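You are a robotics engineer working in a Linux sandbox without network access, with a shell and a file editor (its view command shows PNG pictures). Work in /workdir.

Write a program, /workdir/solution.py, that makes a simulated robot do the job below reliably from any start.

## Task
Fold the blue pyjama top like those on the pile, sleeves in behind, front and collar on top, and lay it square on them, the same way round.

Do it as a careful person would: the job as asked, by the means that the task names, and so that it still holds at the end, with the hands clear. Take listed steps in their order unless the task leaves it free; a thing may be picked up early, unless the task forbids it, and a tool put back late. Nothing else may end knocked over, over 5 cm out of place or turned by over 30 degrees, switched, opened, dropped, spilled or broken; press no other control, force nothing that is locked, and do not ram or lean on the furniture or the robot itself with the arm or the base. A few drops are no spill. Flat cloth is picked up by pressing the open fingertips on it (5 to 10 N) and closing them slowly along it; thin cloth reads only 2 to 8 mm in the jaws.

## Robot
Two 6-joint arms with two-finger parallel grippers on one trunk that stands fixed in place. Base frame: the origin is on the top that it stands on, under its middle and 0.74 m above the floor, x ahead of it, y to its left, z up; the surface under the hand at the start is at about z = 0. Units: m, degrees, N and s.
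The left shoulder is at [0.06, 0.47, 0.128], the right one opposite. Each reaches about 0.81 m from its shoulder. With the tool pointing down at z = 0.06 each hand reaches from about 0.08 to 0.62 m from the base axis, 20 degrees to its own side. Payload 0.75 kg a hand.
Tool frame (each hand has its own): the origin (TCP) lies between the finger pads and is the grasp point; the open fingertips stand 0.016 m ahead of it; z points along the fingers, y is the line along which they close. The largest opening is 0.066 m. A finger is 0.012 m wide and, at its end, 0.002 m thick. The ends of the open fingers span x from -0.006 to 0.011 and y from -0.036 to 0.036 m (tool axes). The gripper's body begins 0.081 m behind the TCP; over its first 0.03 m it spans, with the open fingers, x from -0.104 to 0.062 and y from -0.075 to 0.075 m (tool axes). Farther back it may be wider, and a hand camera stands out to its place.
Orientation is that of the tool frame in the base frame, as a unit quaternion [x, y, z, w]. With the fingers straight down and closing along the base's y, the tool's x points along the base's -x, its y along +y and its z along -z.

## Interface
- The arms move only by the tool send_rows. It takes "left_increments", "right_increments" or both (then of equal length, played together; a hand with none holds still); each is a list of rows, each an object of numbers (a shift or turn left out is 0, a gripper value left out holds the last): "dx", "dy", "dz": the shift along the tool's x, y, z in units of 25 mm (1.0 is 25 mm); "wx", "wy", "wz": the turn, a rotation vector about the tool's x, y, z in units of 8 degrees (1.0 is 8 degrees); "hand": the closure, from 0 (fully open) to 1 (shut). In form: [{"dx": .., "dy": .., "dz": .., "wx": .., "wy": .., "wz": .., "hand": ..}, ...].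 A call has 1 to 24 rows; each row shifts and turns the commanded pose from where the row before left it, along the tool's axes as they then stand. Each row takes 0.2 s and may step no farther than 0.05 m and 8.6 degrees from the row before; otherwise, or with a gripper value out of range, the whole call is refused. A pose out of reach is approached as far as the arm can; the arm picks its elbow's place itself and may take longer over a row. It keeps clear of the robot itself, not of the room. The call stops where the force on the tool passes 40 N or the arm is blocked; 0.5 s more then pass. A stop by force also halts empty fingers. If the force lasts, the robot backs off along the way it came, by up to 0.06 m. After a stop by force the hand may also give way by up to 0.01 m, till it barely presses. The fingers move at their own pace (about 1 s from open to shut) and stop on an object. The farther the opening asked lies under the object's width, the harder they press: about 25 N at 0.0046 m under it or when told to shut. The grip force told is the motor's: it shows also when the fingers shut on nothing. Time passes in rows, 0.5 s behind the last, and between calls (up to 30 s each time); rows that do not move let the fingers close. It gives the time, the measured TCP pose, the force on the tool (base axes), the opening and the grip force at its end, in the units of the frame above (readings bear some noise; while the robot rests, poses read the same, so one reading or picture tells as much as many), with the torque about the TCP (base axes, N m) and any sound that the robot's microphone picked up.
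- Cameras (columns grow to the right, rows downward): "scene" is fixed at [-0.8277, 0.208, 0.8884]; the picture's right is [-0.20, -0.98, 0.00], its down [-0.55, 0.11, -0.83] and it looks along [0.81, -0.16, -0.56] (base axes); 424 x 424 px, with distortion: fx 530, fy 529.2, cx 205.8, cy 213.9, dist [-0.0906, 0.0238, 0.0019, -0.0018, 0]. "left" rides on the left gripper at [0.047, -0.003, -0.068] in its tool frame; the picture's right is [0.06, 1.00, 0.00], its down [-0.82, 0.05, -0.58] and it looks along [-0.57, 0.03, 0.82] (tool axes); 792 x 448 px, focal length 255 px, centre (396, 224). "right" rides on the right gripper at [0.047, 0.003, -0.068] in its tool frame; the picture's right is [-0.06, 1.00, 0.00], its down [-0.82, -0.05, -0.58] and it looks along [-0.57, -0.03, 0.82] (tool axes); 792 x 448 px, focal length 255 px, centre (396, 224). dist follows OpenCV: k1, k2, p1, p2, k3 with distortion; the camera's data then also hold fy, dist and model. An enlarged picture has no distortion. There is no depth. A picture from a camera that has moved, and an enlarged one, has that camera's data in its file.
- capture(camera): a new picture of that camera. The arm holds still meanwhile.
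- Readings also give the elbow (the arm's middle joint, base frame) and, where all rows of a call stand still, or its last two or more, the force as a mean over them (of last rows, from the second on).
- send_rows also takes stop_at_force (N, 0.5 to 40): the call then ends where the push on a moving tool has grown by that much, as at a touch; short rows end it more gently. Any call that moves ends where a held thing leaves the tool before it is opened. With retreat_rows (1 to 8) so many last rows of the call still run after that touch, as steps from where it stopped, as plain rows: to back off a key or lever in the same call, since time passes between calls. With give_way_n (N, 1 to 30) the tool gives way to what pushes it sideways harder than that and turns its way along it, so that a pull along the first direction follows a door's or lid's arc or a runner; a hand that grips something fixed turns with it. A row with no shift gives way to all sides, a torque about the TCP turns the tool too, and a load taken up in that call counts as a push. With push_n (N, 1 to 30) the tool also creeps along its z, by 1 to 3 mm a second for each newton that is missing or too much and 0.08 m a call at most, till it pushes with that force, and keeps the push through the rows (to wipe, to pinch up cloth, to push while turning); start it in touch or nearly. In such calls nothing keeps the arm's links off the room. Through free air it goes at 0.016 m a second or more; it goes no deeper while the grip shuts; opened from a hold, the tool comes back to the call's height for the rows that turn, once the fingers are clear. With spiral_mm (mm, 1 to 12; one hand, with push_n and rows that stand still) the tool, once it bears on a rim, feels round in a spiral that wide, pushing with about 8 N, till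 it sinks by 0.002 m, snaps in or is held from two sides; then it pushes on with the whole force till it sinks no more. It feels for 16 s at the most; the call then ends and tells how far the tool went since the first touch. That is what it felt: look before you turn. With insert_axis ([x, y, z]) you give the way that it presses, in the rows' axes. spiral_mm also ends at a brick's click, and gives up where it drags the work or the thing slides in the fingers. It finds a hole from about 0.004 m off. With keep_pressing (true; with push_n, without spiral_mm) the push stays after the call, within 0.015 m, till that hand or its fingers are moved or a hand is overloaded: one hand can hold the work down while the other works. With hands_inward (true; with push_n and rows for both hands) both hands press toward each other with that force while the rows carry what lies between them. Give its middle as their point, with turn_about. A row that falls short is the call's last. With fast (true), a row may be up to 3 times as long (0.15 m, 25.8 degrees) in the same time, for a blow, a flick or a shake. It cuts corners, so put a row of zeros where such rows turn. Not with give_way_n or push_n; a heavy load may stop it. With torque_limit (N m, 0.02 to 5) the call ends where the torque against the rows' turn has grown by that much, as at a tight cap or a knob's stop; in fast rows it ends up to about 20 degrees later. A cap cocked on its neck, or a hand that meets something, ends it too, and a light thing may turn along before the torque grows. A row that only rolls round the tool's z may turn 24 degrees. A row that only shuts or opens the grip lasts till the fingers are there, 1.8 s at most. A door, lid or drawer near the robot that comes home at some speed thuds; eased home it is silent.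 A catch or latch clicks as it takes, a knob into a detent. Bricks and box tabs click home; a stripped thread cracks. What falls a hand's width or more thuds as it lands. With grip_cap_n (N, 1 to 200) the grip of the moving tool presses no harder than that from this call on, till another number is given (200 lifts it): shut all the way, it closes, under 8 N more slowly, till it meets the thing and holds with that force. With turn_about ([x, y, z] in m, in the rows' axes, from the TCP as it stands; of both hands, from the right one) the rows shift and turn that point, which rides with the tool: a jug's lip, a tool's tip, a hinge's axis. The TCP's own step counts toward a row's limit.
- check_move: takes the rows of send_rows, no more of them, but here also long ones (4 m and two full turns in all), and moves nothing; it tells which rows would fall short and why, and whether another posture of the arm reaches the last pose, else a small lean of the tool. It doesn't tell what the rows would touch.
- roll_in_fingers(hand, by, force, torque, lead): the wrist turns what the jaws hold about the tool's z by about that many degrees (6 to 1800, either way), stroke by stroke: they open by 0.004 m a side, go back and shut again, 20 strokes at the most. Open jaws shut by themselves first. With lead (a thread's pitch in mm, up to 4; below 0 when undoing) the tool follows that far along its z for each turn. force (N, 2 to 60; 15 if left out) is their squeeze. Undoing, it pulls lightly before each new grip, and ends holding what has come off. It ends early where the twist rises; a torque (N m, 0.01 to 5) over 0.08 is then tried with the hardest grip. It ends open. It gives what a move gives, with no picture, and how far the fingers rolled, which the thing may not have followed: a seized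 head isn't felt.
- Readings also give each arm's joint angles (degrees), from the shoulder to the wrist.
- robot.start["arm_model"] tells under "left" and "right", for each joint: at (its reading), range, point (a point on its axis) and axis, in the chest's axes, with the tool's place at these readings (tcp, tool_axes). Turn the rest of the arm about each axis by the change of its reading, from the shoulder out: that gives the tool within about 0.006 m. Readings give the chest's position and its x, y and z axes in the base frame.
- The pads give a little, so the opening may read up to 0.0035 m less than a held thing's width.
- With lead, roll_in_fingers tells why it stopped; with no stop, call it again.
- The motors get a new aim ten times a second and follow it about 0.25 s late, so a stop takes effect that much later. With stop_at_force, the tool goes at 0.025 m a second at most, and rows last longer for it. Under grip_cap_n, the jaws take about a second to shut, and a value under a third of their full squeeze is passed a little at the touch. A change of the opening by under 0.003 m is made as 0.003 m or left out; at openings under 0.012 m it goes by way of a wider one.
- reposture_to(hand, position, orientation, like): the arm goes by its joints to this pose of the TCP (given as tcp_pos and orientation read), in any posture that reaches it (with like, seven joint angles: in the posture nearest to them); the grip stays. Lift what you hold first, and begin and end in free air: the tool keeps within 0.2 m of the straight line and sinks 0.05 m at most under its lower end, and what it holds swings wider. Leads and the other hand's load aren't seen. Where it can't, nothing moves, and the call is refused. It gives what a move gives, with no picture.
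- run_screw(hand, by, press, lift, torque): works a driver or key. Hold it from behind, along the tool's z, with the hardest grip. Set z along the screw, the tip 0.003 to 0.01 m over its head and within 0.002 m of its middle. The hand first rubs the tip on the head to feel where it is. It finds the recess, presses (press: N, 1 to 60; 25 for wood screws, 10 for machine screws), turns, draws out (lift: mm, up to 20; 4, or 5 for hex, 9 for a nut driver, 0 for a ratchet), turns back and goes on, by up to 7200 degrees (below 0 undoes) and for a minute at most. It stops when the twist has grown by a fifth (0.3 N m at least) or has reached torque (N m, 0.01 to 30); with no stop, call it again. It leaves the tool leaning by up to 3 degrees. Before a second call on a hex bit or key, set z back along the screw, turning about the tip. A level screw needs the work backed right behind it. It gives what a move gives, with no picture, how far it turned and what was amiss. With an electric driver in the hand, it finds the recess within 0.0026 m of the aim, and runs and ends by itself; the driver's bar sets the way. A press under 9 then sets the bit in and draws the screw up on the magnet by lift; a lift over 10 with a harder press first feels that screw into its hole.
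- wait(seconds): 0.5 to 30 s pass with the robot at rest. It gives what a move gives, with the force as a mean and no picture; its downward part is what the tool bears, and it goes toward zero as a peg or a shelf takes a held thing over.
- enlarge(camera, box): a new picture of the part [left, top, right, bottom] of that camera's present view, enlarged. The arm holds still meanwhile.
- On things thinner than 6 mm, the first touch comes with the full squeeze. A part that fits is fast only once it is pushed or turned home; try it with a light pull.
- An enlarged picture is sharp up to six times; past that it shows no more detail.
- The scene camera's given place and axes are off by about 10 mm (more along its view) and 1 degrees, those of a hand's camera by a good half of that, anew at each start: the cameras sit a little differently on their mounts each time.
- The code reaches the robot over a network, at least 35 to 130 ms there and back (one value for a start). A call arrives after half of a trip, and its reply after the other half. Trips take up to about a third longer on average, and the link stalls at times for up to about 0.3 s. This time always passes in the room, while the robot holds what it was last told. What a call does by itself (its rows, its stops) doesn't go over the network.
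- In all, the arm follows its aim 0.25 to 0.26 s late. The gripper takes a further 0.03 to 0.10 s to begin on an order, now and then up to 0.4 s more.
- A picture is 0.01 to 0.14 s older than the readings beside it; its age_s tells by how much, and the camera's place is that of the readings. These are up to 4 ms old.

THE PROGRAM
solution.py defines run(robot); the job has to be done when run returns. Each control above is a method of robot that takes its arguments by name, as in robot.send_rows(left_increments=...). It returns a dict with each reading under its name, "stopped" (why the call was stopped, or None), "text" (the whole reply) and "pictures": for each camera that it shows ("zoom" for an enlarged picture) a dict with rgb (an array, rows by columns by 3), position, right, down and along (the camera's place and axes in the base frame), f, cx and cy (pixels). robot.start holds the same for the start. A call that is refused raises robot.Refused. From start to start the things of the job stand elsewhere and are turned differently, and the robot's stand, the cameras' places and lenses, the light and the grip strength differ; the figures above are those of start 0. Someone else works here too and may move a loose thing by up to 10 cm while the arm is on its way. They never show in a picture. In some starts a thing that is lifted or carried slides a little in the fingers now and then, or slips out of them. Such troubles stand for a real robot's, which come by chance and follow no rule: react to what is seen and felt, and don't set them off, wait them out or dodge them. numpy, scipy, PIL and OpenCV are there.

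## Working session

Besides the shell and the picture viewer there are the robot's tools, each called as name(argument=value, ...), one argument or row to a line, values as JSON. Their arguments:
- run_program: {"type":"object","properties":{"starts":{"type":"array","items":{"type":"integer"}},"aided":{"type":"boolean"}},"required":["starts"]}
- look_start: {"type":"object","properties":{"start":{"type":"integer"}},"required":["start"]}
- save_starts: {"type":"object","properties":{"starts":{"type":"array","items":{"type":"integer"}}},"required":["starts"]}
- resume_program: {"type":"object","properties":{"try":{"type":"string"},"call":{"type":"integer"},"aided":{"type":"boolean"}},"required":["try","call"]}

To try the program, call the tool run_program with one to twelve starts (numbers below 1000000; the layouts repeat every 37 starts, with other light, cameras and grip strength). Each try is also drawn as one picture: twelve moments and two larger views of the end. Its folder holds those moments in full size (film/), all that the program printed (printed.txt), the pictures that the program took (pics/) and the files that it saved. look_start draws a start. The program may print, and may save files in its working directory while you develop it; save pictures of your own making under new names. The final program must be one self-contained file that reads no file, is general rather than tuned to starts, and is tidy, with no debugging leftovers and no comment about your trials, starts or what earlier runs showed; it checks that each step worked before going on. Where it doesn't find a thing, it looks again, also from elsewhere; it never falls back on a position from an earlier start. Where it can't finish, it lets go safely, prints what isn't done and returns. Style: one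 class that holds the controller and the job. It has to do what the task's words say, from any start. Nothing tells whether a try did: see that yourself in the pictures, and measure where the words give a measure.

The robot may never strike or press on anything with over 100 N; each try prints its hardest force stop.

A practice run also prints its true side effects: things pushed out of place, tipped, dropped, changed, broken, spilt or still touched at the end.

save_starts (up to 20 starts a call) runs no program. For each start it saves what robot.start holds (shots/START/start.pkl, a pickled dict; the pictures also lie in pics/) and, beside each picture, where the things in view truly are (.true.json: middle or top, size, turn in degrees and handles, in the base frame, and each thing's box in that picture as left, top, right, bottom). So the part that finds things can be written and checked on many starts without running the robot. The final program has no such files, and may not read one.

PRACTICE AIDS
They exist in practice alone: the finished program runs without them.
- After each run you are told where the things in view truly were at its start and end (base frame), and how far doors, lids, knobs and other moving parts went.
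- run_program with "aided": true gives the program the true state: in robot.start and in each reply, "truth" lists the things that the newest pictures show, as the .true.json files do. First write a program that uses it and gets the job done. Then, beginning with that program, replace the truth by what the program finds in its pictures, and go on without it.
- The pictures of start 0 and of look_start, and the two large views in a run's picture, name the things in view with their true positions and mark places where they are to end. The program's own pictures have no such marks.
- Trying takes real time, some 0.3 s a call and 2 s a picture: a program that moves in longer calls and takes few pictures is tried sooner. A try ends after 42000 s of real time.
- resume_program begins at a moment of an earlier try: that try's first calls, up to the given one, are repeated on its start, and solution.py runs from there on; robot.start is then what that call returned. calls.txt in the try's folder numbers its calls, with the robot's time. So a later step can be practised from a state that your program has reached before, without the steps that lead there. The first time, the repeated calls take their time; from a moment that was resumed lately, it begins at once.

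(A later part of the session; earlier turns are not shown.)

```bash
cd /workdir; cat src/b_ctrl.py
```

```text
class Folder:
    """The arms' controller and the folding job."""

    def __init__(self, robot):
        self.robot = robot
        self.state = robot.start
        self.errors = {hand: np.zeros(12) for hand in SIDES}
        self.command = {hand: self.read_pose(hand) for hand in SIDES}
        self.lead = {hand: np.zeros(6) for hand in SIDES}  # how far the joints' commands run ahead of their aims
        self.seat = {}
        for hand in SIDES:
            p, axes = self.command[hand]
            picture = robot.start["pictures"][hand]
            self.seat[hand] = (axes.T @ (picture["position"] - p), axes.T @ self.camera_axes(picture))
        self.white = {hand: None for hand in SIDES}
        self.brightest = {hand: np.zeros((448, 792), np.float32) for hand in SIDES}
        self.pile = None  # x, y and yaw of the pile as last seen
        self.pile_home = None  # where the pile belongs
        self.sights = []  # for each place at which the pile has stood, the sights of its print
        self.side = 1  # the sign of y on the pile's side of the table
        self.edge = WORK_DEPTH  # x of the table's far edge
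        self.cloth = np.zeros(MAP_SHAPE, bool)  # the cells that the blue top covered at the last look
        self.mosaic = None  # the table from above at that look
        self.push_table = None  # see push_styles

    # ------------------------------------------------------------------- poses

    def read_pose(self, hand):
        return (np.array(self.state[hand + "_tcp_pos"], float),
                Rotation.from_quat(self.state[hand + "_orientation"]).as_matrix())

    def true_joints(self, hand, pose):
        q = inverse(hand, *pose)
        if np.isnan(q).any():
            q = np.array(self.state[hand + "_joint angles"])[[0, 1, 3, 4, 5, 6]]
        return q + self.errors[hand][:6]

    def pose(self, hand):
        """Where the hand truly is."""
        return forward(hand, self.true_joints(hand, self.read_pose(hand)))

    def aim(self, hand):
        """Where the hand is meant to be, in true terms."""
        return forward(hand, self.true_joints(hand, self.command[hand]) - self.lead[hand])

    def gap(self, hand):
        return self.state[hand + "_finger_gap"]

    @staticmethod
    def cheapest(hand, p, axes, cost):
        """Of many poses, the one of least cost that the arm reaches."""
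        p, axes = np.broadcast_to(p, axes.shape[:-1]).reshape(-1, 3), axes.reshape(-1, 3, 3)
        cost = np.where(reaches(hand, p, axes), np.ravel(cost), np.inf)
        if not np.isfinite(cost).any():
            raise RuntimeError(f"the {hand} hand cannot reach {p[0].round(2)}")
        return p[cost.argmin()], axes[cost.argmin()]

    def nearest(self, hand, p, axes):
        """The pose, leant over as little as the arm demands."""
        tilt, swing = np.meshgrid(np.arange(0, 112, 2.0), np.arange(-180, 180, 30.0))
        toward = rot(2, heading(p - SHOULDER[hand]) + swing)
        turned = toward @ rot(1, -tilt) @ np.swapaxes(toward, -1, -2) @ axes
        return self.cheapest(hand, p, turned, tilt * (1 + 0.3 * np.abs(np.sin(np.radians(swing)))))

    def facing(self, hand, p, lean=0.0):
        """A pose in the arm's own plane that leans outward by about lean."""
        return self.nearest(hand, np.asarray(p, float), tool(heading(p - SHOULDER[hand]), lean))

    def home(self, hand):
        return self.facing(hand, [0.30, 0.36 * SIGN[hand], 0.32])

    def aside(self, hand):
        return self.facing(hand, [0.33, 0.52 * SIGN[hand], 0.36], 20)

    def lifted(self, hands, height):
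        return {hand: self.nearest(hand, self.aim(hand)[0] + height * UP, self.aim(hand)[1]) for hand in hands}

    @staticmethod
    def fingertip_offers(hand, place, along, lean, play, roll=0):
        """Poses and costs for fingertips at a place that lean along a heading and close across it, give or take play."""
        yaw, tilt, flip = (a.ravel() for a in np.meshgrid(np.arange(-play, play + 1, 10.0), np.arange(-40, 56, 5.0), [0, 180]))
        p, axes = touching(place[:2], tool(along + yaw, tilt, roll + flip), place[2])
        cost = np.abs(tilt - lean) + 0.5 * np.abs(yaw) + 0.15 * np.abs(inverse(hand, p, axes)[..., 5])
        return p, axes, np.where(reaches(hand, p + 0.07 * UP, axes), 20 * cost, np.inf)

    @staticmethod
    def pair(offers):
        """Of each hand's offers (positions, axes, costs), the cheapest two that are in reach and clear of each other."""
        poses, costs = {}, {}
        for hand, (p, axes, cost) in offers.items():
            lowest = (arm_balls(hand, p, axes)[0][..., 2] - BALL_RADII).min(-1)
            cost = cost + 8 * (45 - inverse(hand, p, axes)[:, 2]).clip(0) ** 2
            order = np.argsort(cost)
            order = order[(reaches(hand, p, axes) & (lowest > np.minimum(p[:, 2] - 0.03, 0.12)))[order]]
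            order = np.r_[order[:30], order[30:430:8]]
            poses[hand], costs[hand] = (p[order], axes[order]), cost[order]
        room = separation([part[:, None] for part in poses["left"]], poses["right"])
        total = np.where(room > 0.022, costs["left"][:, None] + costs["right"], np.inf)
        if not np.isfinite(total).any():
            raise RuntimeError("the hands cannot reach there together")
        chosen = np.unravel_index(total.argmin(), total.shape)
        return {hand: (poses[hand][0][index], poses[hand][1][index]) for hand, index in zip(SIDES, chosen)}

    def carrying(self, holds, before):
        """Poses that hold cloth at points, like those before. Each hand is to lean along a heading by a given angle.

        Leaning otherwise twists the cloth in its plane, so a hand short of reach rather cants to the side.
        """
        lean, cant, yaw = (a.ravel() for a in np.meshgrid(np.arange(-40, 106, 5.0), np.arange(-100, 101, 5.0), [-14, 0, 14]))
        offers = {}
        for hand, (point, along, wanted, weight) in holds.items():
            axes = rot(2, along + yaw) @ rot(0, cant) @ tool(0, lean)
            turn = np.degrees(Rotation.from_matrix(before[hand][1].T @ axes).magnitude())
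            cost = weight * (lean - wanted) ** 2 + 0.5 * cant ** 2 + 4 * yaw ** 2 + 0.4 * turn ** 2
            offers[hand] = (point - 0.008 * axes[..., 2], axes, cost)
        return self.pair(offers)

    # ------------------------------------------------------------------ motion

    def play(self, paths, grip=None, **options):
        """Send each hand through its true poses, one a row. Tells whether it got there."""
        rows = {hand: np.array([inverse(hand, *pose) for pose in path]) for hand, path in paths.items()}
        if any(np.isnan(q).any() for q in rows.values()):
            raise RuntimeError("a hand's way leaves its reach")
        count = len(next(iter(rows.values())))
        closure = [None] * count if grip is None else np.broadcast_to(grip, count)
        for first in range(0, count, 24):
            increments = {hand + "_increments": [self.row(hand, q, shut) for q, shut in
                                                 zip(rows[hand][first:first + 24], closure[first:])] for hand in rows}
            self.state = self.robot.send_rows(**increments, **options)
            if not self.follow(paths):
                return False
        return True

    def row(self, hand, q, closure):
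        """The row that takes an arm to true joint angles, leading each joint by as much as it trails."""
        change = (2 * (q - inverse(hand, *self.aim(hand)))).clip(-FRICTION / 2, FRICTION / 2)
        self.lead[hand] = (self.lead[hand] + change).clip(-FRICTION, FRICTION)
        pose = forward(hand, q - self.errors[hand][:6] + self.lead[hand])
        p, axes = self.command[hand]
        shift = axes.T @ (pose[0] - p) / 0.025
        turn = Rotation.from_matrix(axes.T @ pose[1]).as_rotvec(degrees=True) / 8
        self.command[hand] = pose
        row = dict(zip(("dx", "dy", "dz", "wx", "wy", "wz"), map(float, (*shift, *turn))))
        return row if closure is None else dict(row, hand=float(closure))

    def follow(self, hands):
        """Take over the measured pose as the command where the robot has done so."""
        astray = any(np.linalg.norm(self.read_pose(hand)[0] - self.command[hand][0]) > 0.045 for hand in hands)
        if self.state["stopped"] or astray or "measured one" in self.state["text"]:
            for hand in hands:
                self.command[hand], self.lead[hand] = self.read_pose(hand), np.zeros(6)
            return False
        return True

    @staticmethod
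    def swinging(hand, start, end):
        """A curve (from 0..1 to poses) on which the joints turn evenly."""
        qa, qb = inverse(hand, *start), inverse(hand, *end)
        return lambda t: forward(hand, qa + t[:, None] * (qb - qa))

    def straight(self, hand, start, end):
        """A curve on which the TCP keeps to a line."""
        spin = Rotation.from_matrix(start[1].T @ end[1]).as_rotvec()

        def curve(t):
            axes = start[1] @ Rotation.from_rotvec(t[:, None] * spin).as_matrix()
            if np.linalg.norm(spin) > np.radians(75):
                axes = self.swinging(hand, start, end)(t)[1]
            return start[0] + t[:, None] * (end[0] - start[0]), axes
        return curve

    def route(self, goals, shape, step=0.04, turn=7.2):
        """Rows through successive goals ({hand: pose}), none longer than step and turn."""
        now = {hand: self.aim(hand) for hand in SIDES if any(hand in goal for goal in goals)}
        paths = {hand: [] for hand in now}
        fine = np.linspace(0, 1, 25)
        for goal in goals:
            curves = {hand: shape(hand, now[hand], goal.get(hand, now[hand])) for hand in now}
            effort = np.full(len(fine) - 1, 1e-9)
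            for p, axes in (curve(fine) for curve in curves.values()):
                angle = np.degrees(Rotation.from_matrix(np.swapaxes(axes[:-1], 1, 2) @ axes[1:]).magnitude())
                effort = np.max([effort, np.linalg.norm(np.diff(p, axis=0), axis=1) / step, angle / turn], axis=0)
            total = np.r_[0, np.cumsum(effort)]
            times = np.interp(np.linspace(0, total[-1], int(np.ceil(total[-1])) + 1)[1:], total, fine)
            for hand in now:
                paths[hand] += zip(*curves[hand](times))
                now[hand] = paths[hand][-1]
        return paths

    def move(self, *goals, step=0.04, grip=None):
        return self.play(self.route(goals, self.straight, step), grip)

    def stacked(self, paths):
        """Each hand's positions and axes along its way, from where it is now."""
        return {hand: [np.array(part) for part in zip(self.aim(hand), *paths.get(hand, []))] for hand in SIDES}

    def is_free(self, paths):
        """Whether ways keep off the robot, off each other and above the things on the table."""
        poses = self.stacked(paths)
        rooms = [separation(poses["left"], poses["right"]) - 0.03]
        for hand in paths:
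            centres = arm_balls(hand, *poses[hand])[0]
            rooms += [clearance(hand, *poses[hand]) - 0.012, (centres[..., 2] - BALL_RADII).min(-1) - 0.125,
                      WORK_DEPTH - (centres[..., 0] + BALL_RADII).max(-1)]
        return all(room.min() > min(0, room[0], room[-1]) - 0.008 for room in rooms) and rooms[0][-1] > -0.02

    def travel(self, goal, grip=None):
        """Go through free air: at once, one hand after the other, or by way of home; fast if the arms keep apart."""
        for _ in range(3):
            singles = [{hand: pose} for hand, pose in goal.items()]
            homes = {hand: self.home(hand) for hand in SIDES}
            plans = list(itertools.product(([goal], singles, singles[::-1], [homes, goal]), (self.swinging, self.straight)))
            plan = next((plan for plan in plans if self.is_free(self.route(*plan))), plans[-2])
            fast = bool(separation(*self.stacked(self.route(*plan)).values()).min() > 0.06)
            paths = self.route(*plan, 0.08, 17.0) if fast else self.route(*plan)
            if self.play({hand: path + path[-1:] for hand, path in paths.items()}, grip, fast=fast):
                return
        raise RuntimeError("the arms are blocked")

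    def hold_still(self, hands, closure, **options):
        return self.play({hand: [self.aim(hand)] * len(closure) for hand in hands}, closure, **options)

    def press(self, hands, closure, force):
        """Push the fingertips down while the jaws take the given closures."""
        before = {hand: self.command[hand] for hand in hands}
        if self.hold_still(hands, closure, push_n=force):
            for hand, (p, axes) in before.items():
                self.command[hand] = (p + axes[:, 2] * ((self.read_pose(hand)[0] - p) @ axes[:, 2] + 0.008), axes)

    def feel_along(self, hand, way, axes):
        """Lead the fingertips through points one by one, making up for the distance by which the hand trails."""
        lead = np.zeros(3)
        for point in way:
            goal = touching(point[:2], axes, point[2])[0]
            self.move({hand: self.nearest(hand, goal + lead, axes)}, step=0.02)
            lead = (lead + 0.7 * (goal - self.pose(hand)[0])).clip(-0.014, 0.014)

    def holding(self):
        return all(self.gap(hand) > HELD for hand in SIDES)

    def carry(self, goals, step):
        """Move what both hands hold through poses; after a stop, on to the last one. Tells whether they still hold it."""
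        if not self.move(*goals, step=step) and self.holding():
            self.move(goals[-1], step=step)
        return self.holding()

    def pinch(self, poses, openings, nudges, force=6.0, least=HELD):
        """Press on the poses and gather cloth. Tells whether both hands hold enough.

        A hand that does not tries again from the next opening, with its spot moved by its nudge.
        """
        hands = list(poses)
        self.travel({hand: self.nearest(hand, p + 0.1 * UP, axes) for hand, (p, axes) in poses.items()},
                    closure_for(openings[0]))
        for attempt, opening in enumerate(openings):
            start = closure_for(opening)
            if attempt:
                self.hold_still(hands, [start])
            spots = {hand: poses[hand][0] + at(attempt * nudges[hand], 0.0) for hand in hands}
            self.move({hand: self.nearest(hand, spots[hand] + 0.022 * UP, poses[hand][1]) for hand in hands}, step=0.03)
            lag = {hand: (spots[hand] - self.pose(hand)[0]).clip(-0.008, 0.008) for hand in hands}
            self.move({hand: self.nearest(hand, spots[hand] + at(lag[hand], 0.002), poses[hand][1]) for hand in hands})
            self.press(hands, np.r_[np.full(4, start), np.linspace(start, 1, 2 + int(opening / 0.018))[1:]], force)
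            if any(self.gap(hand) > 0.012 for hand in hands):
                self.hold_still(hands, [1.0, 1.0])
            hands = [hand for hand in hands if self.gap(hand) < least]
            if not hands:
                break
        return not hands

    def release(self, opening, rise=0.09):
        self.hold_still(SIDES, np.full(2, closure_for(opening)))
        self.move(self.lifted(SIDES, rise))

    # ----------------------------------------------------------------- cameras

    @staticmethod
    def camera_axes(picture):
        return Rotation.from_matrix(np.c_[picture["right"], picture["down"], picture["along"]]).as_matrix()

    def camera(self, hand, q, errors):
        """True place and axes of a hand's camera for joint readings q."""
        p, axes = forward(hand, q + errors[:6])
        place, turn = self.seat[hand]
        return p + axes @ (place + errors[6:9] / 1000), axes @ turn @ Rotation.from_rotvec(errors[9:], True).as_matrix()

    def look(self, hand, box=None):
        """A picture of a hand's camera, whole or a box enlarged, with the camera's true pose."""
        if box is None:
            picture = self.robot.capture(camera=hand)["pictures"][hand]
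        else:
            picture = self.robot.enlarge(camera=hand, box=box)["pictures"]["zoom"]
        axes = self.camera_axes(picture) @ self.seat[hand][1].T
        q = self.true_joints(hand, (picture["position"] - axes @ self.seat[hand][0], axes)) - self.errors[hand][:6]
        view = dict(hand=hand, q=q, rgb=picture["rgb"], f=picture["f"],
                    centre=np.array([picture["cx"], picture["cy"]]) - 0.5)
        view["origin"], view["axes"] = self.camera(hand, q, self.errors[hand])
        view["white"] = self.table_colour(view)
        return view

    def settle_at(self, poses):
        """Come to rest in free air, where the readings also show how the command has drifted."""
        self.travel(poses, 0.0)
        self.state = self.robot.wait(seconds=0.5)
        for hand in poses:
            told, read = inverse(hand, *self.command[hand]), inverse(hand, *self.read_pose(hand))
            self.command[hand] = forward(hand, told + 0.25 * np.nan_to_num(read + self.lead[hand] - told))

    def table_colour(self, view):
        """The bare table's colour in a picture; its last known colour if too little of it shows."""
        rows, cols = np.mgrid[2:view["rgb"].shape[0]:4, 2:view["rgb"].shape[1]:4]
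        spots = on_plane(view, np.stack([cols, rows], -1))
        rgb = view["rgb"][rows, cols].astype(np.float32) + 1
        known = self.white[view["hand"]]
        tint = rgb / (1.0 if known is None else known / known.max())
        grey = tint.max(-1) < (1.35 if known is None else 1.15) * tint.min(-1)
        grey &= (np.abs(spots[..., 0] - 0.18) < 0.18) & (np.abs(spots[..., 1]) < 0.6)
        grey &= rgb.mean(-1) > 0.5 * np.percentile(rgb.mean(-1), 90)
        if grey.sum() > 500:
            self.white[view["hand"]] = np.median(rgb[grey], axis=0)
        elif known is None:
            return np.percentile(rgb, 85, axis=(0, 1)).astype(np.float32)
        return self.white[view["hand"]]

    @staticmethod
    def box_around(pixels, margin):
        """The smallest box of the picture's shape that holds the pixels."""
        low, high = np.min(pixels, 0) - margin, np.max(pixels, 0) + margin
        size = np.array([792, 448]) * np.clip(((high - low) / [792, 448]).max(), 0.2, 1.0)
        corner = np.clip((low + high - size) / 2, 0, [792, 448] - size)
        return [int(round(v)) for v in (*corner, *(corner + size))]

    def poses_that_show(self, hand, place, radius):
        """Joint angles, drawn at random, at which the camera sees a disc on the table clear of the fingers."""
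        random = np.random.default_rng(0)
        p = random.uniform([0.12, -0.16, 0.16], [0.44, 0.62, 0.44], (30000, 3)) * [1, SIGN[hand], 1]
        axes = tool(heading(p - SHOULDER[hand]) + random.uniform(-60, 60, len(p)), random.uniform(-35, 45, len(p)),
                    random.uniform(-120, 120, len(p)))
        rim = place + at(radius * direction(np.arange(0, 360, 90)), 0.0)
        eye = p + axes @ self.seat[hand][0]
        seen = (rim - eye[:, None]) @ axes @ self.seat[hand][1]
        u, v = np.moveaxis(seen[..., :2] / np.maximum(seen[..., 2:], 1e-3), -1, 0)
        shows = ((np.abs(u) < 1.2) & (v > -0.82) & ((v < -0.25) | (np.abs(u) < 0.4 + 0.3 * v)) & (v < 0.6)).all(-1)
        shows &= (eye - place)[:, 2] > 0.5 * np.linalg.norm(eye - place, axis=1)
        p, axes = p[shows], axes[shows]
        q = inverse(hand, p, axes)
        easy = (q[:, 4] > 20) & (np.abs(q[:, 3]) < 60) & (np.abs(q[:, 5]) < 130) & ((p - HAND * axes[..., 2])[:, 0] > 0.15)
        return q[easy & reaches(hand, p, axes, 0.04)]

    # ------------------------------------------------------------- calibration

    def sight_pile(self, hand):
        """Picture the pile. Gives its rough place and, if they show, its stars' pixels."""
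        view = self.look(hand)
        self.brightest[hand] = np.maximum(self.brightest[hand], sum(colours(view)) / 3)
        pink = largest_blob(closed(pink_mask(colours(view)), 2))
        if pink.sum() < 250:
            return None, None
        pixels = np.argwhere(pink)[:, ::-1]
        place = on_plane(view, pixels, 0.045).mean(0)
        view = self.look(hand, self.box_around(pixels, 8))
        match = match_stars(view, largest_blob(pink_mask(colours(view))), 0.048)
        if match is None:
            return place, None
        return place, dict(view, rgb=None, stars=match[0], pixels=match[1])

    def find_pile(self):
        """Search the table with both cameras for the pile."""
        for x, y, yaw in ((0.30, 0.34, -10), (0.20, 0.25, -20), (0.40, 0.45, 0), (0.32, 0.15, -60)):
            self.travel({hand: (np.array([x, y * SIGN[hand], 0.33]), tool(yaw * SIGN[hand], -2)) for hand in SIDES}, 0)
            places = [self.sight_pile(hand)[0] for hand in SIDES]
            places = [place for place in places if place is not None]
            if places:
                return max(places, key=lambda place: abs(place[1]))
        raise RuntimeError("no pile is in sight")

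    @staticmethod
    def star_points(pile):
        return STARS @ rot(2, pile[2]).T + [pile[0], pile[1], 0.0]

    def star_rays(self, hand, q, errors, points):
        origin, axes = self.camera(hand, q, errors)
        v = (points - origin) @ axes
        return v[:, :2] / v[:, 2:]

    def telling_poses(self, hand, place, count, batch):
        """Poses, out of a batch of those that show the pile, that together tell most about the arm's errors."""
        points = self.star_points([place[0], place[1], 0.0])
        offers = []
        for q in self.poses_that_show(hand, place, 0.1)[batch::3][:100]:
            base = self.star_rays(hand, q, np.zeros(12), points)
            slope = [self.star_rays(hand, q, 0.01 * e * ERROR_SPREAD, points) - base for e in np.eye(12)]
            slope += [self.star_rays(hand, q, np.zeros(12), points + 0.001 * e) - base for e in np.eye(3)[:2]]
            slope = np.array(slope).reshape(14, -1) / 0.01 / 0.003
            offers.append((q, slope @ slope.T))
        chosen, knowledge = [], np.eye(14)
        while offers and len(chosen) < count:
            q, gain = offers.pop(int(np.argmax([np.linalg.slogdet(knowledge + gain)[1] for _, gain in offers])))
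            chosen.append(q)
            knowledge = knowledge + gain
        ordered = [inverse(hand, *self.aim(hand))]
        while chosen:
            ordered.append(chosen.pop(int(np.argmin([np.abs(q - ordered[-1]).max() for q in chosen]))))
        return [forward(hand, q) for q in ordered[1:]]

    def fit_errors(self):
        """Fit both arms' errors and the pile's poses to all sights. Gives the latest sights' misses in degrees."""
        tips = {hand: finger_tips(self.brightest[hand]) for hand in SIDES}
        x = np.zeros(24)
        for first, *_ in self.sights:
            yaw, shift = fit_rigid(STARS[first["stars"], :2], on_plane(first, first["pixels"], 0.048)[:, :2])
            x = np.r_[x, shift, yaw]

        def misses(x):
            errors = dict(zip(SIDES, x[:24].reshape(2, 12)))
            return [self.star_rays(s["hand"], s["q"], errors[s["hand"]], self.star_points(pile)[s["stars"]])
                    - (s["pixels"] - s["centre"]) / s["f"]
                    for pile, sights in zip(x[24:].reshape(-1, 3), self.sights) for s in sights]

        def residuals(x):
            parts = [miss.ravel() / 0.003 for miss in misses(x)] + [x[:24] / np.tile(ERROR_SPREAD, 2)]
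            for hand, errors in zip(SIDES, x[:24].reshape(2, 12)):
                if tips[hand] is not None:
                    place, turn = self.seat[hand]
                    v = (FINGER_TIPS - place - errors[6:9] / 1000) @ turn
                    v = v @ Rotation.from_rotvec(errors[9:], True).as_matrix()
                    seen = (tips[hand] - [395.5, 223.5]) / 255.3
                    parts.append((v[:, :2] / v[:, 2:] - seen).ravel() / 0.006)
            return np.concatenate(parts)

        for loss in ("linear", "soft_l1"):
            x = least_squares(residuals, x, loss=loss, f_scale=2.0, x_scale="jac", max_nfev=30).x
        self.errors = dict(zip(SIDES, x[:24].reshape(2, 12)))
        self.pile_home, self.pile = x[24:27], x[-3:]
        return np.array([np.degrees(np.abs(miss).mean()) for miss in misses(x)[-len(self.sights[-1]):]])

    def gather_sights(self, place, sights):
        """Look at the print on the pile from many poses of each arm."""
        for hand in sorted(SIDES, key=lambda hand: -SIGN[hand] * place[1]):
            self.travel({OTHER[hand]: self.aside(OTHER[hand]), hand: self.home(hand)})
            for batch, count in enumerate((7, 3, 3)):
                for pose in self.telling_poses(hand, place, count, batch):
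                    self.settle_at({hand: pose})
                    sights += filter(None, self.sight_pile(hand)[1:])
                if sights:
                    self.fit_errors()
                    place = at(self.pile, 0.045)
                if sum(sight["hand"] == hand for sight in sights) >= 6:
                    break

    def calibrate(self):
        """Learn where hands, cameras and the pile truly are, from the pile where it now stands."""
        before = self.errors
        for attempt in range(3):
            place = at(self.pile, 0.045) if self.sights and not attempt else self.find_pile()
            sights = []
            self.sights.append(sights)
            self.gather_sights(place, sights)
            if sights:
                good = [sight for sight, miss in zip(sights, self.fit_errors()) if miss < 0.3]
                if len(good) >= len(sights) - 2 and all(sum(s["hand"] == hand for s in good) >= 3 for hand in SIDES):
                    sights[:] = good
                    self.fit_errors()
                    return
            self.sights.pop()
            self.errors = before
        raise RuntimeError("the cameras cannot be calibrated on the pile")

    # ------------------------------------------------------ the table from above

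    def from_above(self, view, z):
        """A picture laid onto the map of the table: its colours, and where it shows anything."""
        pixels, depth = project(view, at(MAP, z))
        pixels = pixels.astype(np.float32)
        rgb = cv2.remap(view["rgb"].astype(np.float32) / view["white"], pixels, None, cv2.INTER_LINEAR)
        free = (~grown(self.brightest[view["hand"]] < 0.55, 4)).astype(np.uint8)
        shown = cv2.remap(free, pixels, None, cv2.INTER_NEAREST) > 0
        return rgb, shown & (depth > 0.05) & (pixels > 1).all(-1) & (pixels < [790, 446]).all(-1)

    def overlook(self, hand, spot):
        """A pose whose camera sees a band along x through the spot, clear of the fingers."""
        tilt, height, back = np.meshgrid(np.arange(-4, 56, 4), np.arange(0.32, 0.53, 0.03), [0.0, 0.04, 0.08, 0.12])
        axes = tool(-90 * SIGN[hand], tilt)
        ray = axes @ rot(1, -8) @ UP
        p = at(spot + back[..., None] * unit([0.28, 0.25 * SIGN[hand]] - spot), 0.0)
        p = p + ray * (height / ray[..., 2])[..., None] - axes @ self.seat[hand][0]
        return self.cheapest(hand, p, axes, np.abs(tilt) - 120 * height + 500 * back)

    def survey(self, centre):
        """Map the table from above around a spot, each cell from its steepest view, and find the blue top on it."""
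        steepest, mosaic = np.zeros(MAP_SHAPE), np.zeros(MAP_SHAPE + (3,), np.float32)
        bare = np.zeros(MAP_SHAPE, bool)
        for inner in SIDES:
            offsets = {hand: SIGN[hand] * (0.08 if hand == inner else 0.31) for hand in SIDES}
            self.settle_at({hand: self.overlook(hand, centre + np.array([0.0, offsets[hand]])) for hand in SIDES})
            for hand in SIDES:
                view = self.look(hand)
                rgb, shown = self.from_above(view, 0.004)
                steep = shown * view["origin"][2] / np.linalg.norm(MAP - view["origin"][:2], axis=2).clip(0.05)
                steep[grown(opened((rgb.max(2) < 0.3) & ~blue_mask(rgb), 4), 3)] *= 0.01
                mosaic[steep > steepest] = rgb[steep > steepest]
                steepest = np.maximum(steepest, steep)
                bare |= (steep > 1.2) & (rgb.min(2) > 0.4) & ~grown(solid(blue_mask(rgb) | ~shown), 2)
        self.cloth = largest_blob(opened(solid(blue_mask(mosaic)) & ~bare, 2))
        self.mosaic = mosaic

    def overhead(self, hand, place, height):
        """A pose whose camera looks down on a place from straight above, or nearly, between the open fingers."""
        yaw, tilt, far = np.meshgrid(np.arange(0, 360, 15.0), np.arange(0, 40, 3.0), height + np.array([0, -0.03, -0.06]))
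        toward = rot(2, heading(place - SHOULDER[hand]))
        axes = toward @ rot(1, -tilt) @ toward.T @ tool(yaw, 16)
        p = place - far[..., None] * (axes @ rot(1, -16) @ UP) - axes @ self.seat[hand][0]
        q = inverse(hand, p, axes)
        return self.cheapest(hand, p, axes, tilt - 150 * far + 0.04 * (np.abs(q[..., 3]) + np.abs(q[..., 5])))
```

```bash
cd /workdir; cat src/dev.py; for f in e26 e27 e28; do echo "#### $f"; cat src/$f.py; done; cat build.sh final.sh; cat tools/ml.py tools/pk.py
```

```text
GiveUp = RuntimeError

import time, pickle, traceback
np.set_printoptions(precision=3, suppress=True, linewidth=220)
_print = print
LOG = None
def print(*a, **k):
    global LOG
    if __name__ == "sol":
        return _print(*a, **k)
    LOG = LOG or open("log.txt", "w")
    _print(*a, **k, file=LOG); LOG.flush()
KNOWN = ("t:", "left_", "right_", "chest", "left joints", "right joints")
class Spy:
    def __init__(s, robot):
        s.r = robot; s.start = robot.start; s.Refused = robot.Refused; s.n = 0; s.T = {}; s.t0 = time.time(); s.t = 0; s.note(robot.start)
    def note(s, out):
        for t in out.get("truth") or []: s.T[t["name"].replace("folded ", "").split()[0]] = t
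    def __getattr__(s, name):
        def call(**kw):
            out = getattr(s.r, name)(**kw); s.n += 1
            s.t = out.get("t", s.t); s.note(out)
            extra = [l for l in out["text"].split("\n") if not l.startswith(KNOWN) and l != "taken" and not l.startswith("stops so far")]
            if extra and name not in ("check_move", "enlarge"): print(f"   #{s.n} {name} {[k for k in kw if 'incr' not in k]}:", " | ".join(extra)[:400])
            return out
        return call
class DevFolder(Folder):
    tag = "top"
    def __init__(s, robot):
        s.resumed = robot.start["t"] > 1
        if not s.resumed:
            return super().__init__(Spy(robot))
        import glob
        s.robot, s.state, s.push_table = Spy(robot), robot.start, None
        fs = sorted(glob.glob(f"/workdir/runs/{globals().get('FROM', '*')}_start{s.number()}/k*.pkl"), key=lambda f: f.split("/k")[-1])
        f = [f for f in fs if robot.start["t"] - float(f.split("_")[-1][:-4]) > -0.1][-1]; print("resumed", f); s.later = fs[fs.index(f) + 1:]
        k = pickle.load(open(f, "rb")); s.__dict__.update(k); s.robot.n = k["n"]; s.robot.T = {**k.get("T", {}), **s.robot.T}; s.state = robot.start if "left_tcp_pos" in robot.start else k["state"]
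        s.brightest = {h: v.astype("f4") / 100 for h, v in s.brightest.items()}; s.mosaic = s.mosaic.astype("f4") / 180
    def blue(s): return s.robot.T.get("blue")
    def true_pile(s, name="pink"):
        t = s.robot.T.get(name); return np.r_[t["centre"][:2], t["yaw"]] if t else np.zeros(3)
    def show(s, tag):
        print(f"[{tag}] #{s.robot.n} t={s.robot.t} wall={time.time()-s.robot.t0:.0f}", *[f"| {h[0]} {s.pose(h)[0]} e{((s.pose(h)[0]-s.aim(h)[0])*1000).round()} F{s.state[h+'_force']} g{s.gap(h)*1000:.1f}" for h in SIDES])
    def tell(s):
        b = s.blue()
        if b: print("      truth", b["own_corners"], b["neck"], b["top_z"], b["corners"])
    def scene(s, tag, c=(0.3, 0, 0.1), rad=0.45):
        if not hasattr(s.robot, "cam") or not isinstance(s.robot.cam, dict):
            s.robot.cam = (s.robot.start.get("pictures") or {}).get("scene") or s.robot.capture(camera="scene")["pictures"]["scene"]
        p = s.robot.cam
        v = np.array(c) - p["position"]; z = v @ p["along"]
        u, w = p["cx"] + p["f"] * (v @ p["right"]) / z, p["cy"] + p["f"] * (v @ p["down"]) / z; r = min(p["f"] * rad / z, 212)
        u, w = np.clip([u, w], r, 424 - r)
        im = s.robot.enlarge(camera="scene", box=[int(b) for b in (u - r, w - r, u + r, w + r)])["pictures"]["zoom"]["rgb"]
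        s.save(tag, im); s.show(tag); s.tell()
    def number(s):
        import os
        return int(os.getcwd().split("start")[-1]) if "start" in os.getcwd() else s.fake_number
    def draw(s, tag, mosaic, marks=(), mask=None):
        im = np.ascontiguousarray(np.clip(mosaic * 220, 0, 255).astype(np.uint8))
        cv2.imwrite(f"m{s.robot.n:03d}_{tag}.png", np.clip(mosaic * 180, 0, 255).astype(np.uint8)[..., ::-1])
        if mask is not None: cv2.drawContours(im, cv2.findContours(mask.astype("u1"), 0, 1)[0], -1, (255, 140, 0), 1)
        b = s.blue(); pt = lambda p: tuple(int(round(c)) for c in to_cell(np.array(p)))
        for k, p in enumerate(b["own_corners"] + [b["neck"]] if b else []): cv2.circle(im, pt(p), 2, (255, 0, 0) if k < 2 else (255, 255, 0), -1)
        for p in marks: cv2.circle(im, pt(p), 3, (0, 255, 0), 1)
        im[::50, ::50] = 0
        s.save(tag, im.transpose(1, 0, 2)[::-1, ::-1][30:390, 50:650])
    def survey(s, centre):
        super().survey(np.array(centre[:2], float)); s.draw(s.tag, s.mosaic, mask=s.cloth); s.show(s.tag); s.tell(); s.keep()
    def calibrate(s):
        super().calibrate(); s.show("cal"); print("misses", s.fit_errors().round(2), "pile", s.pile, "true", s.true_pile(), "home", s.pile_home, [len(a) for a in s.sights])
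    def find_top(s):
        s.tag = "heap"; super().find_top()
    def spread(s, toward):
        super().spread(toward); s.tag = "L"
    def align(s, top):
        super().align(top); s.tag = "A"
    def see_top(s, toward):
        top = super().see_top(toward); print("TOP", {k: np.round(v, 3).tolist() for k, v in top.items()} if top else None); return top
    def spot_pile(s):
        super().spot_pile(); print("spot", s.pile, s.true_pile())
    def slide_pile(s, goal):
        r = super().slide_pile(goal); print("SLID", r, "goal", goal, "seen", s.pile, "true", s.true_pile()); return r
    def fold_onto_pile(s, top):
        r = super().fold_onto_pile(top); print("FOLD", r)
        if r: s.tag = "folded"; s.keep(); s.finish()
        return r
    def outline(s):
        c = super().outline(); s.show("outline"); s.keep()
        im = s.rectified(s.last_view, 0.062, s.pile)
        m = np.zeros((170, 170), "u1"); ij = np.rint(c / 0.002 * [1, -1] + 85).astype(int).clip(0, 169); m[ij[:, 1], ij[:, 0]] = 1
        cv2.drawContours(im, [2 * k for k in cv2.findContours(closed(m, 1).astype("u1"), 0, 1)[0]], -1, (255, 255, 0), 1); s.save("out", im)
        if len(c): print("   sides", [tuple(int(round(1000 * v)) for v in side_profile(c, k)) for k in range(4)], "pile", s.true_pile(), "seen", s.pile)
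        return c
    def look(s, hand, box=None):
        v = super().look(hand, box); s.robot.view = v; return v
    last_view = property(lambda s: s.robot.view)
    def tuck(s, *a):
        print("TUCK", np.array(a)); super().tuck(*a); s.show("tucked")
    def feel_along(s, hand, way, axes):
        move = s.move; L = []
        def logged(*a, **k):
            r = move(*a, **k); p, R = s.pose(hand); t = p + TIP * R[:, 2]; L.append((*s.inpile([t])[0], round(1000 * (p[2] - touching(p[:2], R)[0][2])))); return r
        s.move = logged; super().feel_along(hand, way, axes); del s.move; print("      tips", L, "lean", np.degrees(np.arccos(-axes[2, 2])).round())
    def push(s, *plan):
        h = super().push(*plan); print("push", np.array(plan), h, "expect", s.pile); return h
    def locate_pile(s, hand):
        super().locate_pile(hand); print(f"   t={s.robot.t} seen", s.pile, "pink", s.true_pile(), "green", s.true_pile("green"))
    def play(s, paths, grip=None, **options):
        P = {h: [np.array(a) for a in zip(s.aim(h), *paths.get(h, []))] for h in SIDES}
        sep = separation(P["left"], P["right"]).min(); cl = min(clearance(h, *P[h]).min() for h in paths)
        if not (sep > 0.008 and cl > 0.002): print(f"   !! #{s.robot.n + 1} separation {sep:.3f} clearance {cl:.3f}")
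        return super().play(paths, grip, **options)
    def keep(s):
        k = {a: b for a, b in s.__dict__.items() if a not in ("robot", "push_table", "resumed", "later") and not callable(b)}
        k.update(brightest={h: (s.brightest[h] * 100).clip(0, 255).astype("u1") for h in SIDES}, mosaic=(s.mosaic * 180).clip(0, 255).astype("u1"), n=s.robot.n, T=s.robot.T, state={a: b for a, b in s.state.items() if a != "pictures"})
        pickle.dump(k, open(f"k{s.robot.n:03d}_{s.robot.t:.1f}.pkl", "wb"))
    def save(s, tag, im):
        cv2.imwrite(f"s{s.robot.n:03d}_{tag}.jpg", np.ascontiguousarray(im[..., ::-1]))
def run(robot):
    f = DevFolder(robot)
    try:
        experiment(f)
    except Exception:
        print(traceback.format_exc()); _print(traceback.format_exc()[-300:])
def _stretch(s, y):
    r = Folder.stretch(s, y); s.show(f"stretch {r}"); s.tell(); return r
def _pinch(s, *a, **k):
    r = Folder.pinch(s, *a, **k); s.show(f"pinch {r}"); return r
def _press(s, hands, closure, force):
    Folder.press(s, hands, closure, force); print(f"      press #{s.robot.n}", round((1 - closure[0]) * 66), {h: round(s.gap(h) * 1000, 1) for h in hands})
def _inpile(s, pts):
    p = s.true_pile(); return ((np.array(pts)[:, :2] - p[:2]) @ rot(2, p[2])[:2, :2] * 1000).round().astype(int).tolist()
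def _both(s, tag):
    s.scene(tag, at(s.pile, {"z0": 0.38, "z1": 0.28}.get(tag, 0.13)), {"z0": 0.26, "z1": 0.24}.get(tag, 0.2)); b = s.blue()
    print("      in pile: hands", s.inpile([s.pose(h)[0] for h in SIDES]), "cuffs/shoulders/neck", s.inpile(b["own_corners"] + [b["neck"]]), "z", [round(1000 * c[2]) for c in b["own_corners"] + [b["neck"]]])
def _lay(s, rise, hang, *pleats):
    if not (s.carry(rise, 0.04) and s.carry(hang, 0.02)): return False
    s.state = s.robot.wait(seconds=1.0); s.both("z0")
    for k, part in enumerate(pleats):
        if not s.carry(part, 0.022): s.show("lost"); return False
        s.both(f"z{k + 1}")
    return True
def _zoom(s, h, rad=0.15):
    v = s.look(h); px = project(v, at(s.pile[:2] + rad * 1.1 * direction(np.arange(0, 360, 30)), 0.06))[0]
    return s.look(h, s.box_around(px, 0))
def _finish(s, sides=True):
    h = SIDES[s.side < 0]
    s.settle_at({h: s.overhead(h, at(s.pile, 0.07), 0.42), OTHER[h]: s.aside(OTHER[h])}); v = s.zoom(h); ims = [s.rectified(v)]; views = [v]
    for h, k in ((h, -1), (OTHER[h], 1)) if sides else ():
        d = direction(s.pile[2] + 90) * k
        try: pose = s.nearest(h, at(s.pile[:2] + 0.25 * d, 0.085), tool(heading(-d), 10))
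        except GiveUp: continue
        s.settle_at({h: s.nearest(h, pose[0] + 0.12 * UP, pose[1]), OTHER[h]: s.aside(OTHER[h])}); s.move({h: pose}); v = s.look(h)
        px = project(v, np.vstack([at(s.pile[:2] + 0.16 * direction(s.pile[2] + np.arange(45, 360, 90)), z) for z in (0.02, 0.1)]))[0]
        v = s.look(h, s.box_around(px, 0)); views.append(v); s.move(s.lifted([h], 0.12))
        g = np.stack(np.meshgrid(np.arange(-260, 260), -np.arange(-170, 170)), -1) * 0.00058; c = at(s.pile[:2], 0.055); fw = unit(c - v["origin"]); rt = unit(np.cross(fw, UP))
        px = project(v, c + g[..., :1] * rt + g[..., 1:] * np.cross(rt, fw))[0].astype("f4")
        ims.append((cv2.remap(v["rgb"].astype("f4") / v["white"], px, None, cv2.INTER_LINEAR) * 220).clip(0, 255).astype("u1"))
    s.save("end", np.hstack(ims)); pickle.dump((views, s.pile, s.true_pile(), s.blue()), open(f"v{s.robot.n:03d}.pkl", "wb")); s.travel({h: s.aside(h) for h in SIDES})
    b = s.blue()
    if b: print("RESULT corners", s.inpile(b["corners"]), "own", s.inpile(b["own_corners"] + [b["neck"]]), "centre", s.inpile([b["centre"]]), b["centre"][2], "top", b["top_z"], "open", b["lies_open"], "pile", s.true_pile(), s.true_pile("green"))
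def _rectified(s, v, z=0.07, p=None):
    p = s.true_pile() if p is None else p; g = np.stack(np.meshgrid(np.arange(-170, 170), -np.arange(-170, 170)), -1) * 0.001
    px = project(v, at(g @ rot(2, p[2])[:2, :2].T + s.pile[:2], z))[0].astype("f4")
    im = np.ascontiguousarray((cv2.remap(cv2.GaussianBlur(v["rgb"].astype("f4"), (0, 0), 0.7) / v["white"], px, None, cv2.INTER_LINEAR) * 220).clip(0, 255).astype("u1"))
    cv2.rectangle(im, (68, 68), (272, 272), (255, 0, 0), 1); return im
def _carrying(s, holds, before):
    try: r = Folder.carrying(s, holds, before)
    except GiveUp: print("!! carry", holds); raise
    def ang(h):
        z = rot(2, -holds[h][1]) @ r[h][1][:, 2]; return f"lean {np.degrees(np.arcsin(z[0])):3.0f}/{holds[h][2]:3.0f} cant {angle_of(-z[2], z[1]):3.0f}"
    print("      carry", *[f"{h[0]} {holds[h][0]} {ang(h)} q {inverse(h, *r[h]).round()}" for h in SIDES])
    return r
for _n in "stretch pinch press inpile both lay zoom finish rectified carrying".split(): setattr(DevFolder, _n, globals()["_" + _n])

def next_variant(variants):
    """The resume experiments take their variants in turn from a queue file."""
    import os
    f = "/workdir/queue.txt"; q = open(f).read().split(); open(f, "w").write(" ".join(q[1:]))
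    print("VARIANT", q[0]); open("variant.txt", "w").write(q[0]); return variants[q[0]]
def from_hang(f):
    """Replays the fold dry up to the hang, then goes on for real."""
    top = measure_top(f.cloth, f.mosaic, np.array([-f.side, 0.0])); f.pile = pickle.load(open(f.later[0], "rb"))["pile"]
    def dry(paths, grip=None, **o):
        for h, path in paths.items():
            for pose in path: f.row(h, inverse(h, *pose), None)
        return True
    f.play = dry; f.pinch = lambda *a, **k: True
    def lay(rise, hang, *pleats):
        f.move(*rise, step=0.04); f.move(*hang, step=0.02)
        del f.play, f.pinch; f.show("hang")
        for k, part in enumerate(pleats):
            f.move(*part, step=0.022)
            if k in globals().get("SHOTS", ()): f.both(f"z{k + 1}")
        return True
    f.lay = lay; f.fold_onto_pile(top)
#### e26
PLAN = {666 + l: dict(TAUT=t) for l, t in ((2, .03), (1, .055), (4, .03), (9, .055), (5, .03), (33, .055), (10, .03), (18, .055), (3, .03), (6, .055), (16, .03), (19, .055))}
def experiment(f):
    V = PLAN.get(f.number(), {}); globals().update(V); print(V); f.tag = "heap"
    try:
        print("NEAT", f.fold())
    except GiveUp:
        print(traceback.format_exc()); f.let_go()
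    print("BACK", f.put_pile_back()); f.finish(False)
#### e27
FROM = "045"
H = HANG[-1]
def W(*pts): return [(H[0] + a, H[1] + o, H[2] + z, t, k) for a, o, z, t, k in pts] + [H]
WIG = dict(
    tneg=(W((0, 0, -0.02, -0.06, 0)), 0.02),
    tpos=(W((0, 0, -0.02, 0.06, 0)), 0.02),
    yawp=(W((0, 0, -0.01, 0, 0.08)), 0.03),
    yawn=(W((0, 0, -0.01, 0, -0.08)), 0.03),
    across=(W((0.04, 0, -0.01, 0, 0), (-0.04, 0, -0.01, 0, 0), (0.04, 0, -0.01, 0, 0), (-0.04, 0, -0.01, 0, 0)), 0.09),
    bounce=(W((0, 0, -0.09, 0, 0), (0, 0, 0, 0, 0), (0, 0, -0.09, 0, 0)), 0.1),
    along=(W((0, 0.04, -0.01, 0, 0), (0, -0.04, -0.01, 0, 0), (0, 0.04, -0.01, 0, 0), (0, -0.04, -0.01, 0, 0)), 0.09),
    tneg2=(W((0, 0, -0.03, -0.1, 0)), 0.03),
)
def experiment(f):
    names = open("/workdir/queue.txt").read().split(); open("/workdir/queue.txt", "w").write(" ".join(names[1:])); names = names[0].split(",")
    print("VARIANT", names)
    globals()["PLEATS"] = [WIG[n][0] for n in names]
    top = measure_top(f.cloth, f.mosaic, np.array([-f.side, 0.0])); f.spot_pile()
    def lay(rise, hang, *pleats):
        for k, goal in enumerate(rise + hang):
            f.move(goal, step=0.04 if k < len(rise) else 0.02)
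            c = (goal["left"][0] + goal["right"][0]) / 2; f.scene(f"r{k}", at(c, max(c[2] - 0.18, 0.1)), 0.24)
        for n, part in zip(names, pleats):
            step = WIG[n][1]
            f.play(f.route(part, f.straight, step, 20 if step > 0.05 else 7.2), fast=step > 0.05)
            f.state = f.robot.wait(seconds=1.0); f.scene("w_" + n, at(f.pile, 0.4), 0.22)
        raise GiveUp("done")
    f.lay = lay
    try: f.fold_onto_pile(top)
    except GiveUp as e: print(e)
#### e28
END = [(0.037, 0.006, 0.11, 0.003, 0.002), (0.068, 0.005, 0.06, 0.0, 0.004), (0.075, 0.005, 0.042, 0.0, 0.004)]
BACK = [(-0.108, 0.018, 0.195, 0.005, -0.018), (-0.03, 0.012, 0.168, 0.003, -0.007)]
PATHS = dict(
    cur=[HANG[1]] + sum(PLEATS, []),
    old=[(0.007, 0.06, 0.535, 0, 0), (0.017, 0.06, 0.5, 0.0, 0.0), (0.072, 0.06, 0.41, 0.0, 0.0), (0.01, 0.045, 0.32, 0.005, -0.005), (-0.05, 0.032, 0.27, 0.01, -0.01),
         (-0.142, 0.014, 0.207, 0.01, -0.02), (-0.108, 0.012, 0.195, 0.01, -0.016), (-0.03, 0.008, 0.168, 0.007, -0.006)] + END,
    exc=[(0.007, 0.055, 0.535, 0, 0), (0.017, 0.055, 0.5, 0, 0), (0.072, 0.045, 0.41, 0, 0), (0.04, 0.04, 0.365, 0, 0), (0.022, 0.08, 0.335, 0.005, -0.005), (0, 0.078, 0.3, 0.005, -0.007),
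         (-0.028, 0.025, 0.28, 0.005, -0.01), (-0.05, 0.02, 0.262, 0.005, -0.01), (-0.142, 0.02, 0.207, 0.005, -0.022)] + BACK + END,
    neg=[(0.007, 0.06, 0.535, -0.012, 0), (0.017, 0.06, 0.5, -0.012, 0), (0.072, 0.07, 0.41, -0.012, 0), (0.02, 0.07, 0.33, -0.012, -0.005), (0, 0.065, 0.3, -0.012, -0.007),
         (-0.028, 0.015, 0.28, -0.012, -0.01), (-0.05, 0.008, 0.262, -0.01, -0.01), (-0.142, 0.02, 0.207, 0.0, -0.022)] + BACK + END,
    mid=[(0.007, 0.06, 0.535, 0, 0), (0.017, 0.06, 0.5, 0, 0), (0.072, 0.06, 0.41, 0, 0), (0.015, 0.065, 0.325, 0, -0.005), (-0.005, 0.06, 0.3, 0, -0.007),
         (-0.05, 0.018, 0.268, 0, -0.01), (-0.142, 0.022, 0.207, 0.003, -0.022)] + BACK + END,
)
STARTS = [699, 671, 631, 651, 662, 675, 231, 223, 682, 684, 647, 669]
def experiment(f):
    k = STARTS.index(f.number()) if f.number() in STARTS else 0; names = list(PATHS); names = names[k % 5:] + names[:k % 5]
    globals()["FOLD_MARGIN"] = 0.011 if f.number() in (699, 675, 682, 669, 231, 647) else 0.018
    globals()["SMOOTH_LENGTH"] = 0.275
    LIFT = [(0.04, 0.02, 0.15, 0, 0), (0.0, 0.04, 0.3, 0, 0)]
    globals()["PLEATS"] = sum([[(LIFT if i else []) + PATHS[n][:1], PATHS[n][1:]] for i, n in enumerate(names)], [])
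    print("VARIANTS", names, FOLD_MARGIN); f.tag = "heap"
    def lay(rise, hang, *parts):
        if not (f.carry(rise, 0.04) and f.carry(hang, 0.02)): return False
        for i, n in enumerate(names):
            if not f.carry(parts[2 * i], 0.04): return False
            f.state = f.robot.wait(seconds=1.0)
            if i in (0, 1): f.both("z0")
            if not f.carry(parts[2 * i + 1], 0.022): return False
            f.scene("p_" + n, at(f.pile, 0.06), 0.175); b = f.blue()
            print("LAID", n, f.inpile(b["corners"]), f.inpile(b["own_corners"] + [b["neck"]]), b["top_z"])
        return True
    f.lay = lay; f.neaten = lambda: len(f.outline())
    try: f.fold()
    except GiveUp: print(traceback.format_exc()); f.let_go()
#!/bin/bash
# build.sh EXPERIMENT : development build
cd /workdir; cat src/a_head.py src/b_ctrl.py src/c[0-9]_*.py src/dev.py src/$1.py > solution.py; cp solution.py tools/sol.py; python3 -m py_compile solution.py && date
#!/bin/bash
# final.sh : the build without development aids
cd /workdir; cat src/a_head.py src/b_ctrl.py src/c[0-9]_*.py src/z_run.py > solution.py; python3 -m py_compile solution.py && date
"""ml.py RUN out H names starts... : multi-lay sheet, a row per start, a column per path."""
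import sys,glob,cv2,numpy as np; sys.path.insert(0,'/workdir/tools')
from pk import sheet
run,out,h,names=sys.argv[1],sys.argv[2],int(sys.argv[3]),sys.argv[4].split(','); ims=[]
for s in sys.argv[5:]:
    order=[f.split('_p_')[1][:-4] for f in sorted(glob.glob(f'/workdir/runs/{run}_start{s}/s*_p_*.jpg'))]
    for n in names:
        fs=glob.glob(f'/workdir/runs/{run}_start{s}/s*_p_{n}.jpg')+sorted(glob.glob(f'/workdir/runs/{run}_start{s}/s*_{n}.jpg'))
        im=cv2.imread(fs[0]) if fs else np.zeros((400,400,3),'u1'); im=cv2.resize(im[:,:im.shape[0]],(400,400),interpolation=cv2.INTER_AREA)
        cv2.putText(im,f"{s} {n} {order.index(n)+1 if n in order else ''}",(3,24),0,0.8,(0,0,255),2); ims.append(im)
    ims.append(None)
sheet(ims[:-1],out,h,2400)
"""pk.py RUN tags height out starts... : tag or tag#k (k-th) or tag* (all)."""
import sys,glob; sys.path.insert(0,'/workdir/tools')
from mont import mont
import cv2
def pick(run,s,tags,crop=(90,510,30,330)):
    out=[]
    for t in tags:
        every=t.endswith('*'); t,_,k=t.rstrip('*').partition('#')
        fs=sorted(glob.glob(f'/workdir/runs/{run}_start{s}/s*_{t}.jpg'))
        for f in (fs if every else fs[int(k or 0):][:1]):
            im=cv2.imread(f)
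            if im.shape[1]==600: im=im[crop[2]:crop[3], crop[0]:crop[1]].copy()
            k=im.shape[0]/360
            cv2.putText(im,f"{s} {f.split('/')[-1][1:-4]}",(3,int(18*k)),0,0.6*k,(0,0,255),1+int(k>1.5))
            out.append((f,im))
    return [im for f,im in sorted(out,key=lambda a:a[0])]
def sheet(ims,out,h,W=1900):
    rows=[[]]; w=0
    for im in ims:
        if im is None: rows.append([]); w=0; continue
        iw=im.shape[1]*h/im.shape[0]
        if w+iw>W: rows.append([]); w=0
        rows[-1].append(im); w+=iw
    mont(rows,f'/workdir/v/{out}.png',h)
if __name__=="__main__":
    run,tags,h,out=sys.argv[1],sys.argv[2].split(','),int(sys.argv[3]),sys.argv[4]
    sheet(sum([pick(run,s,tags)+([None] if len(tags)>2 else []) for s in sys.argv[5:]],[]),out,h)
```

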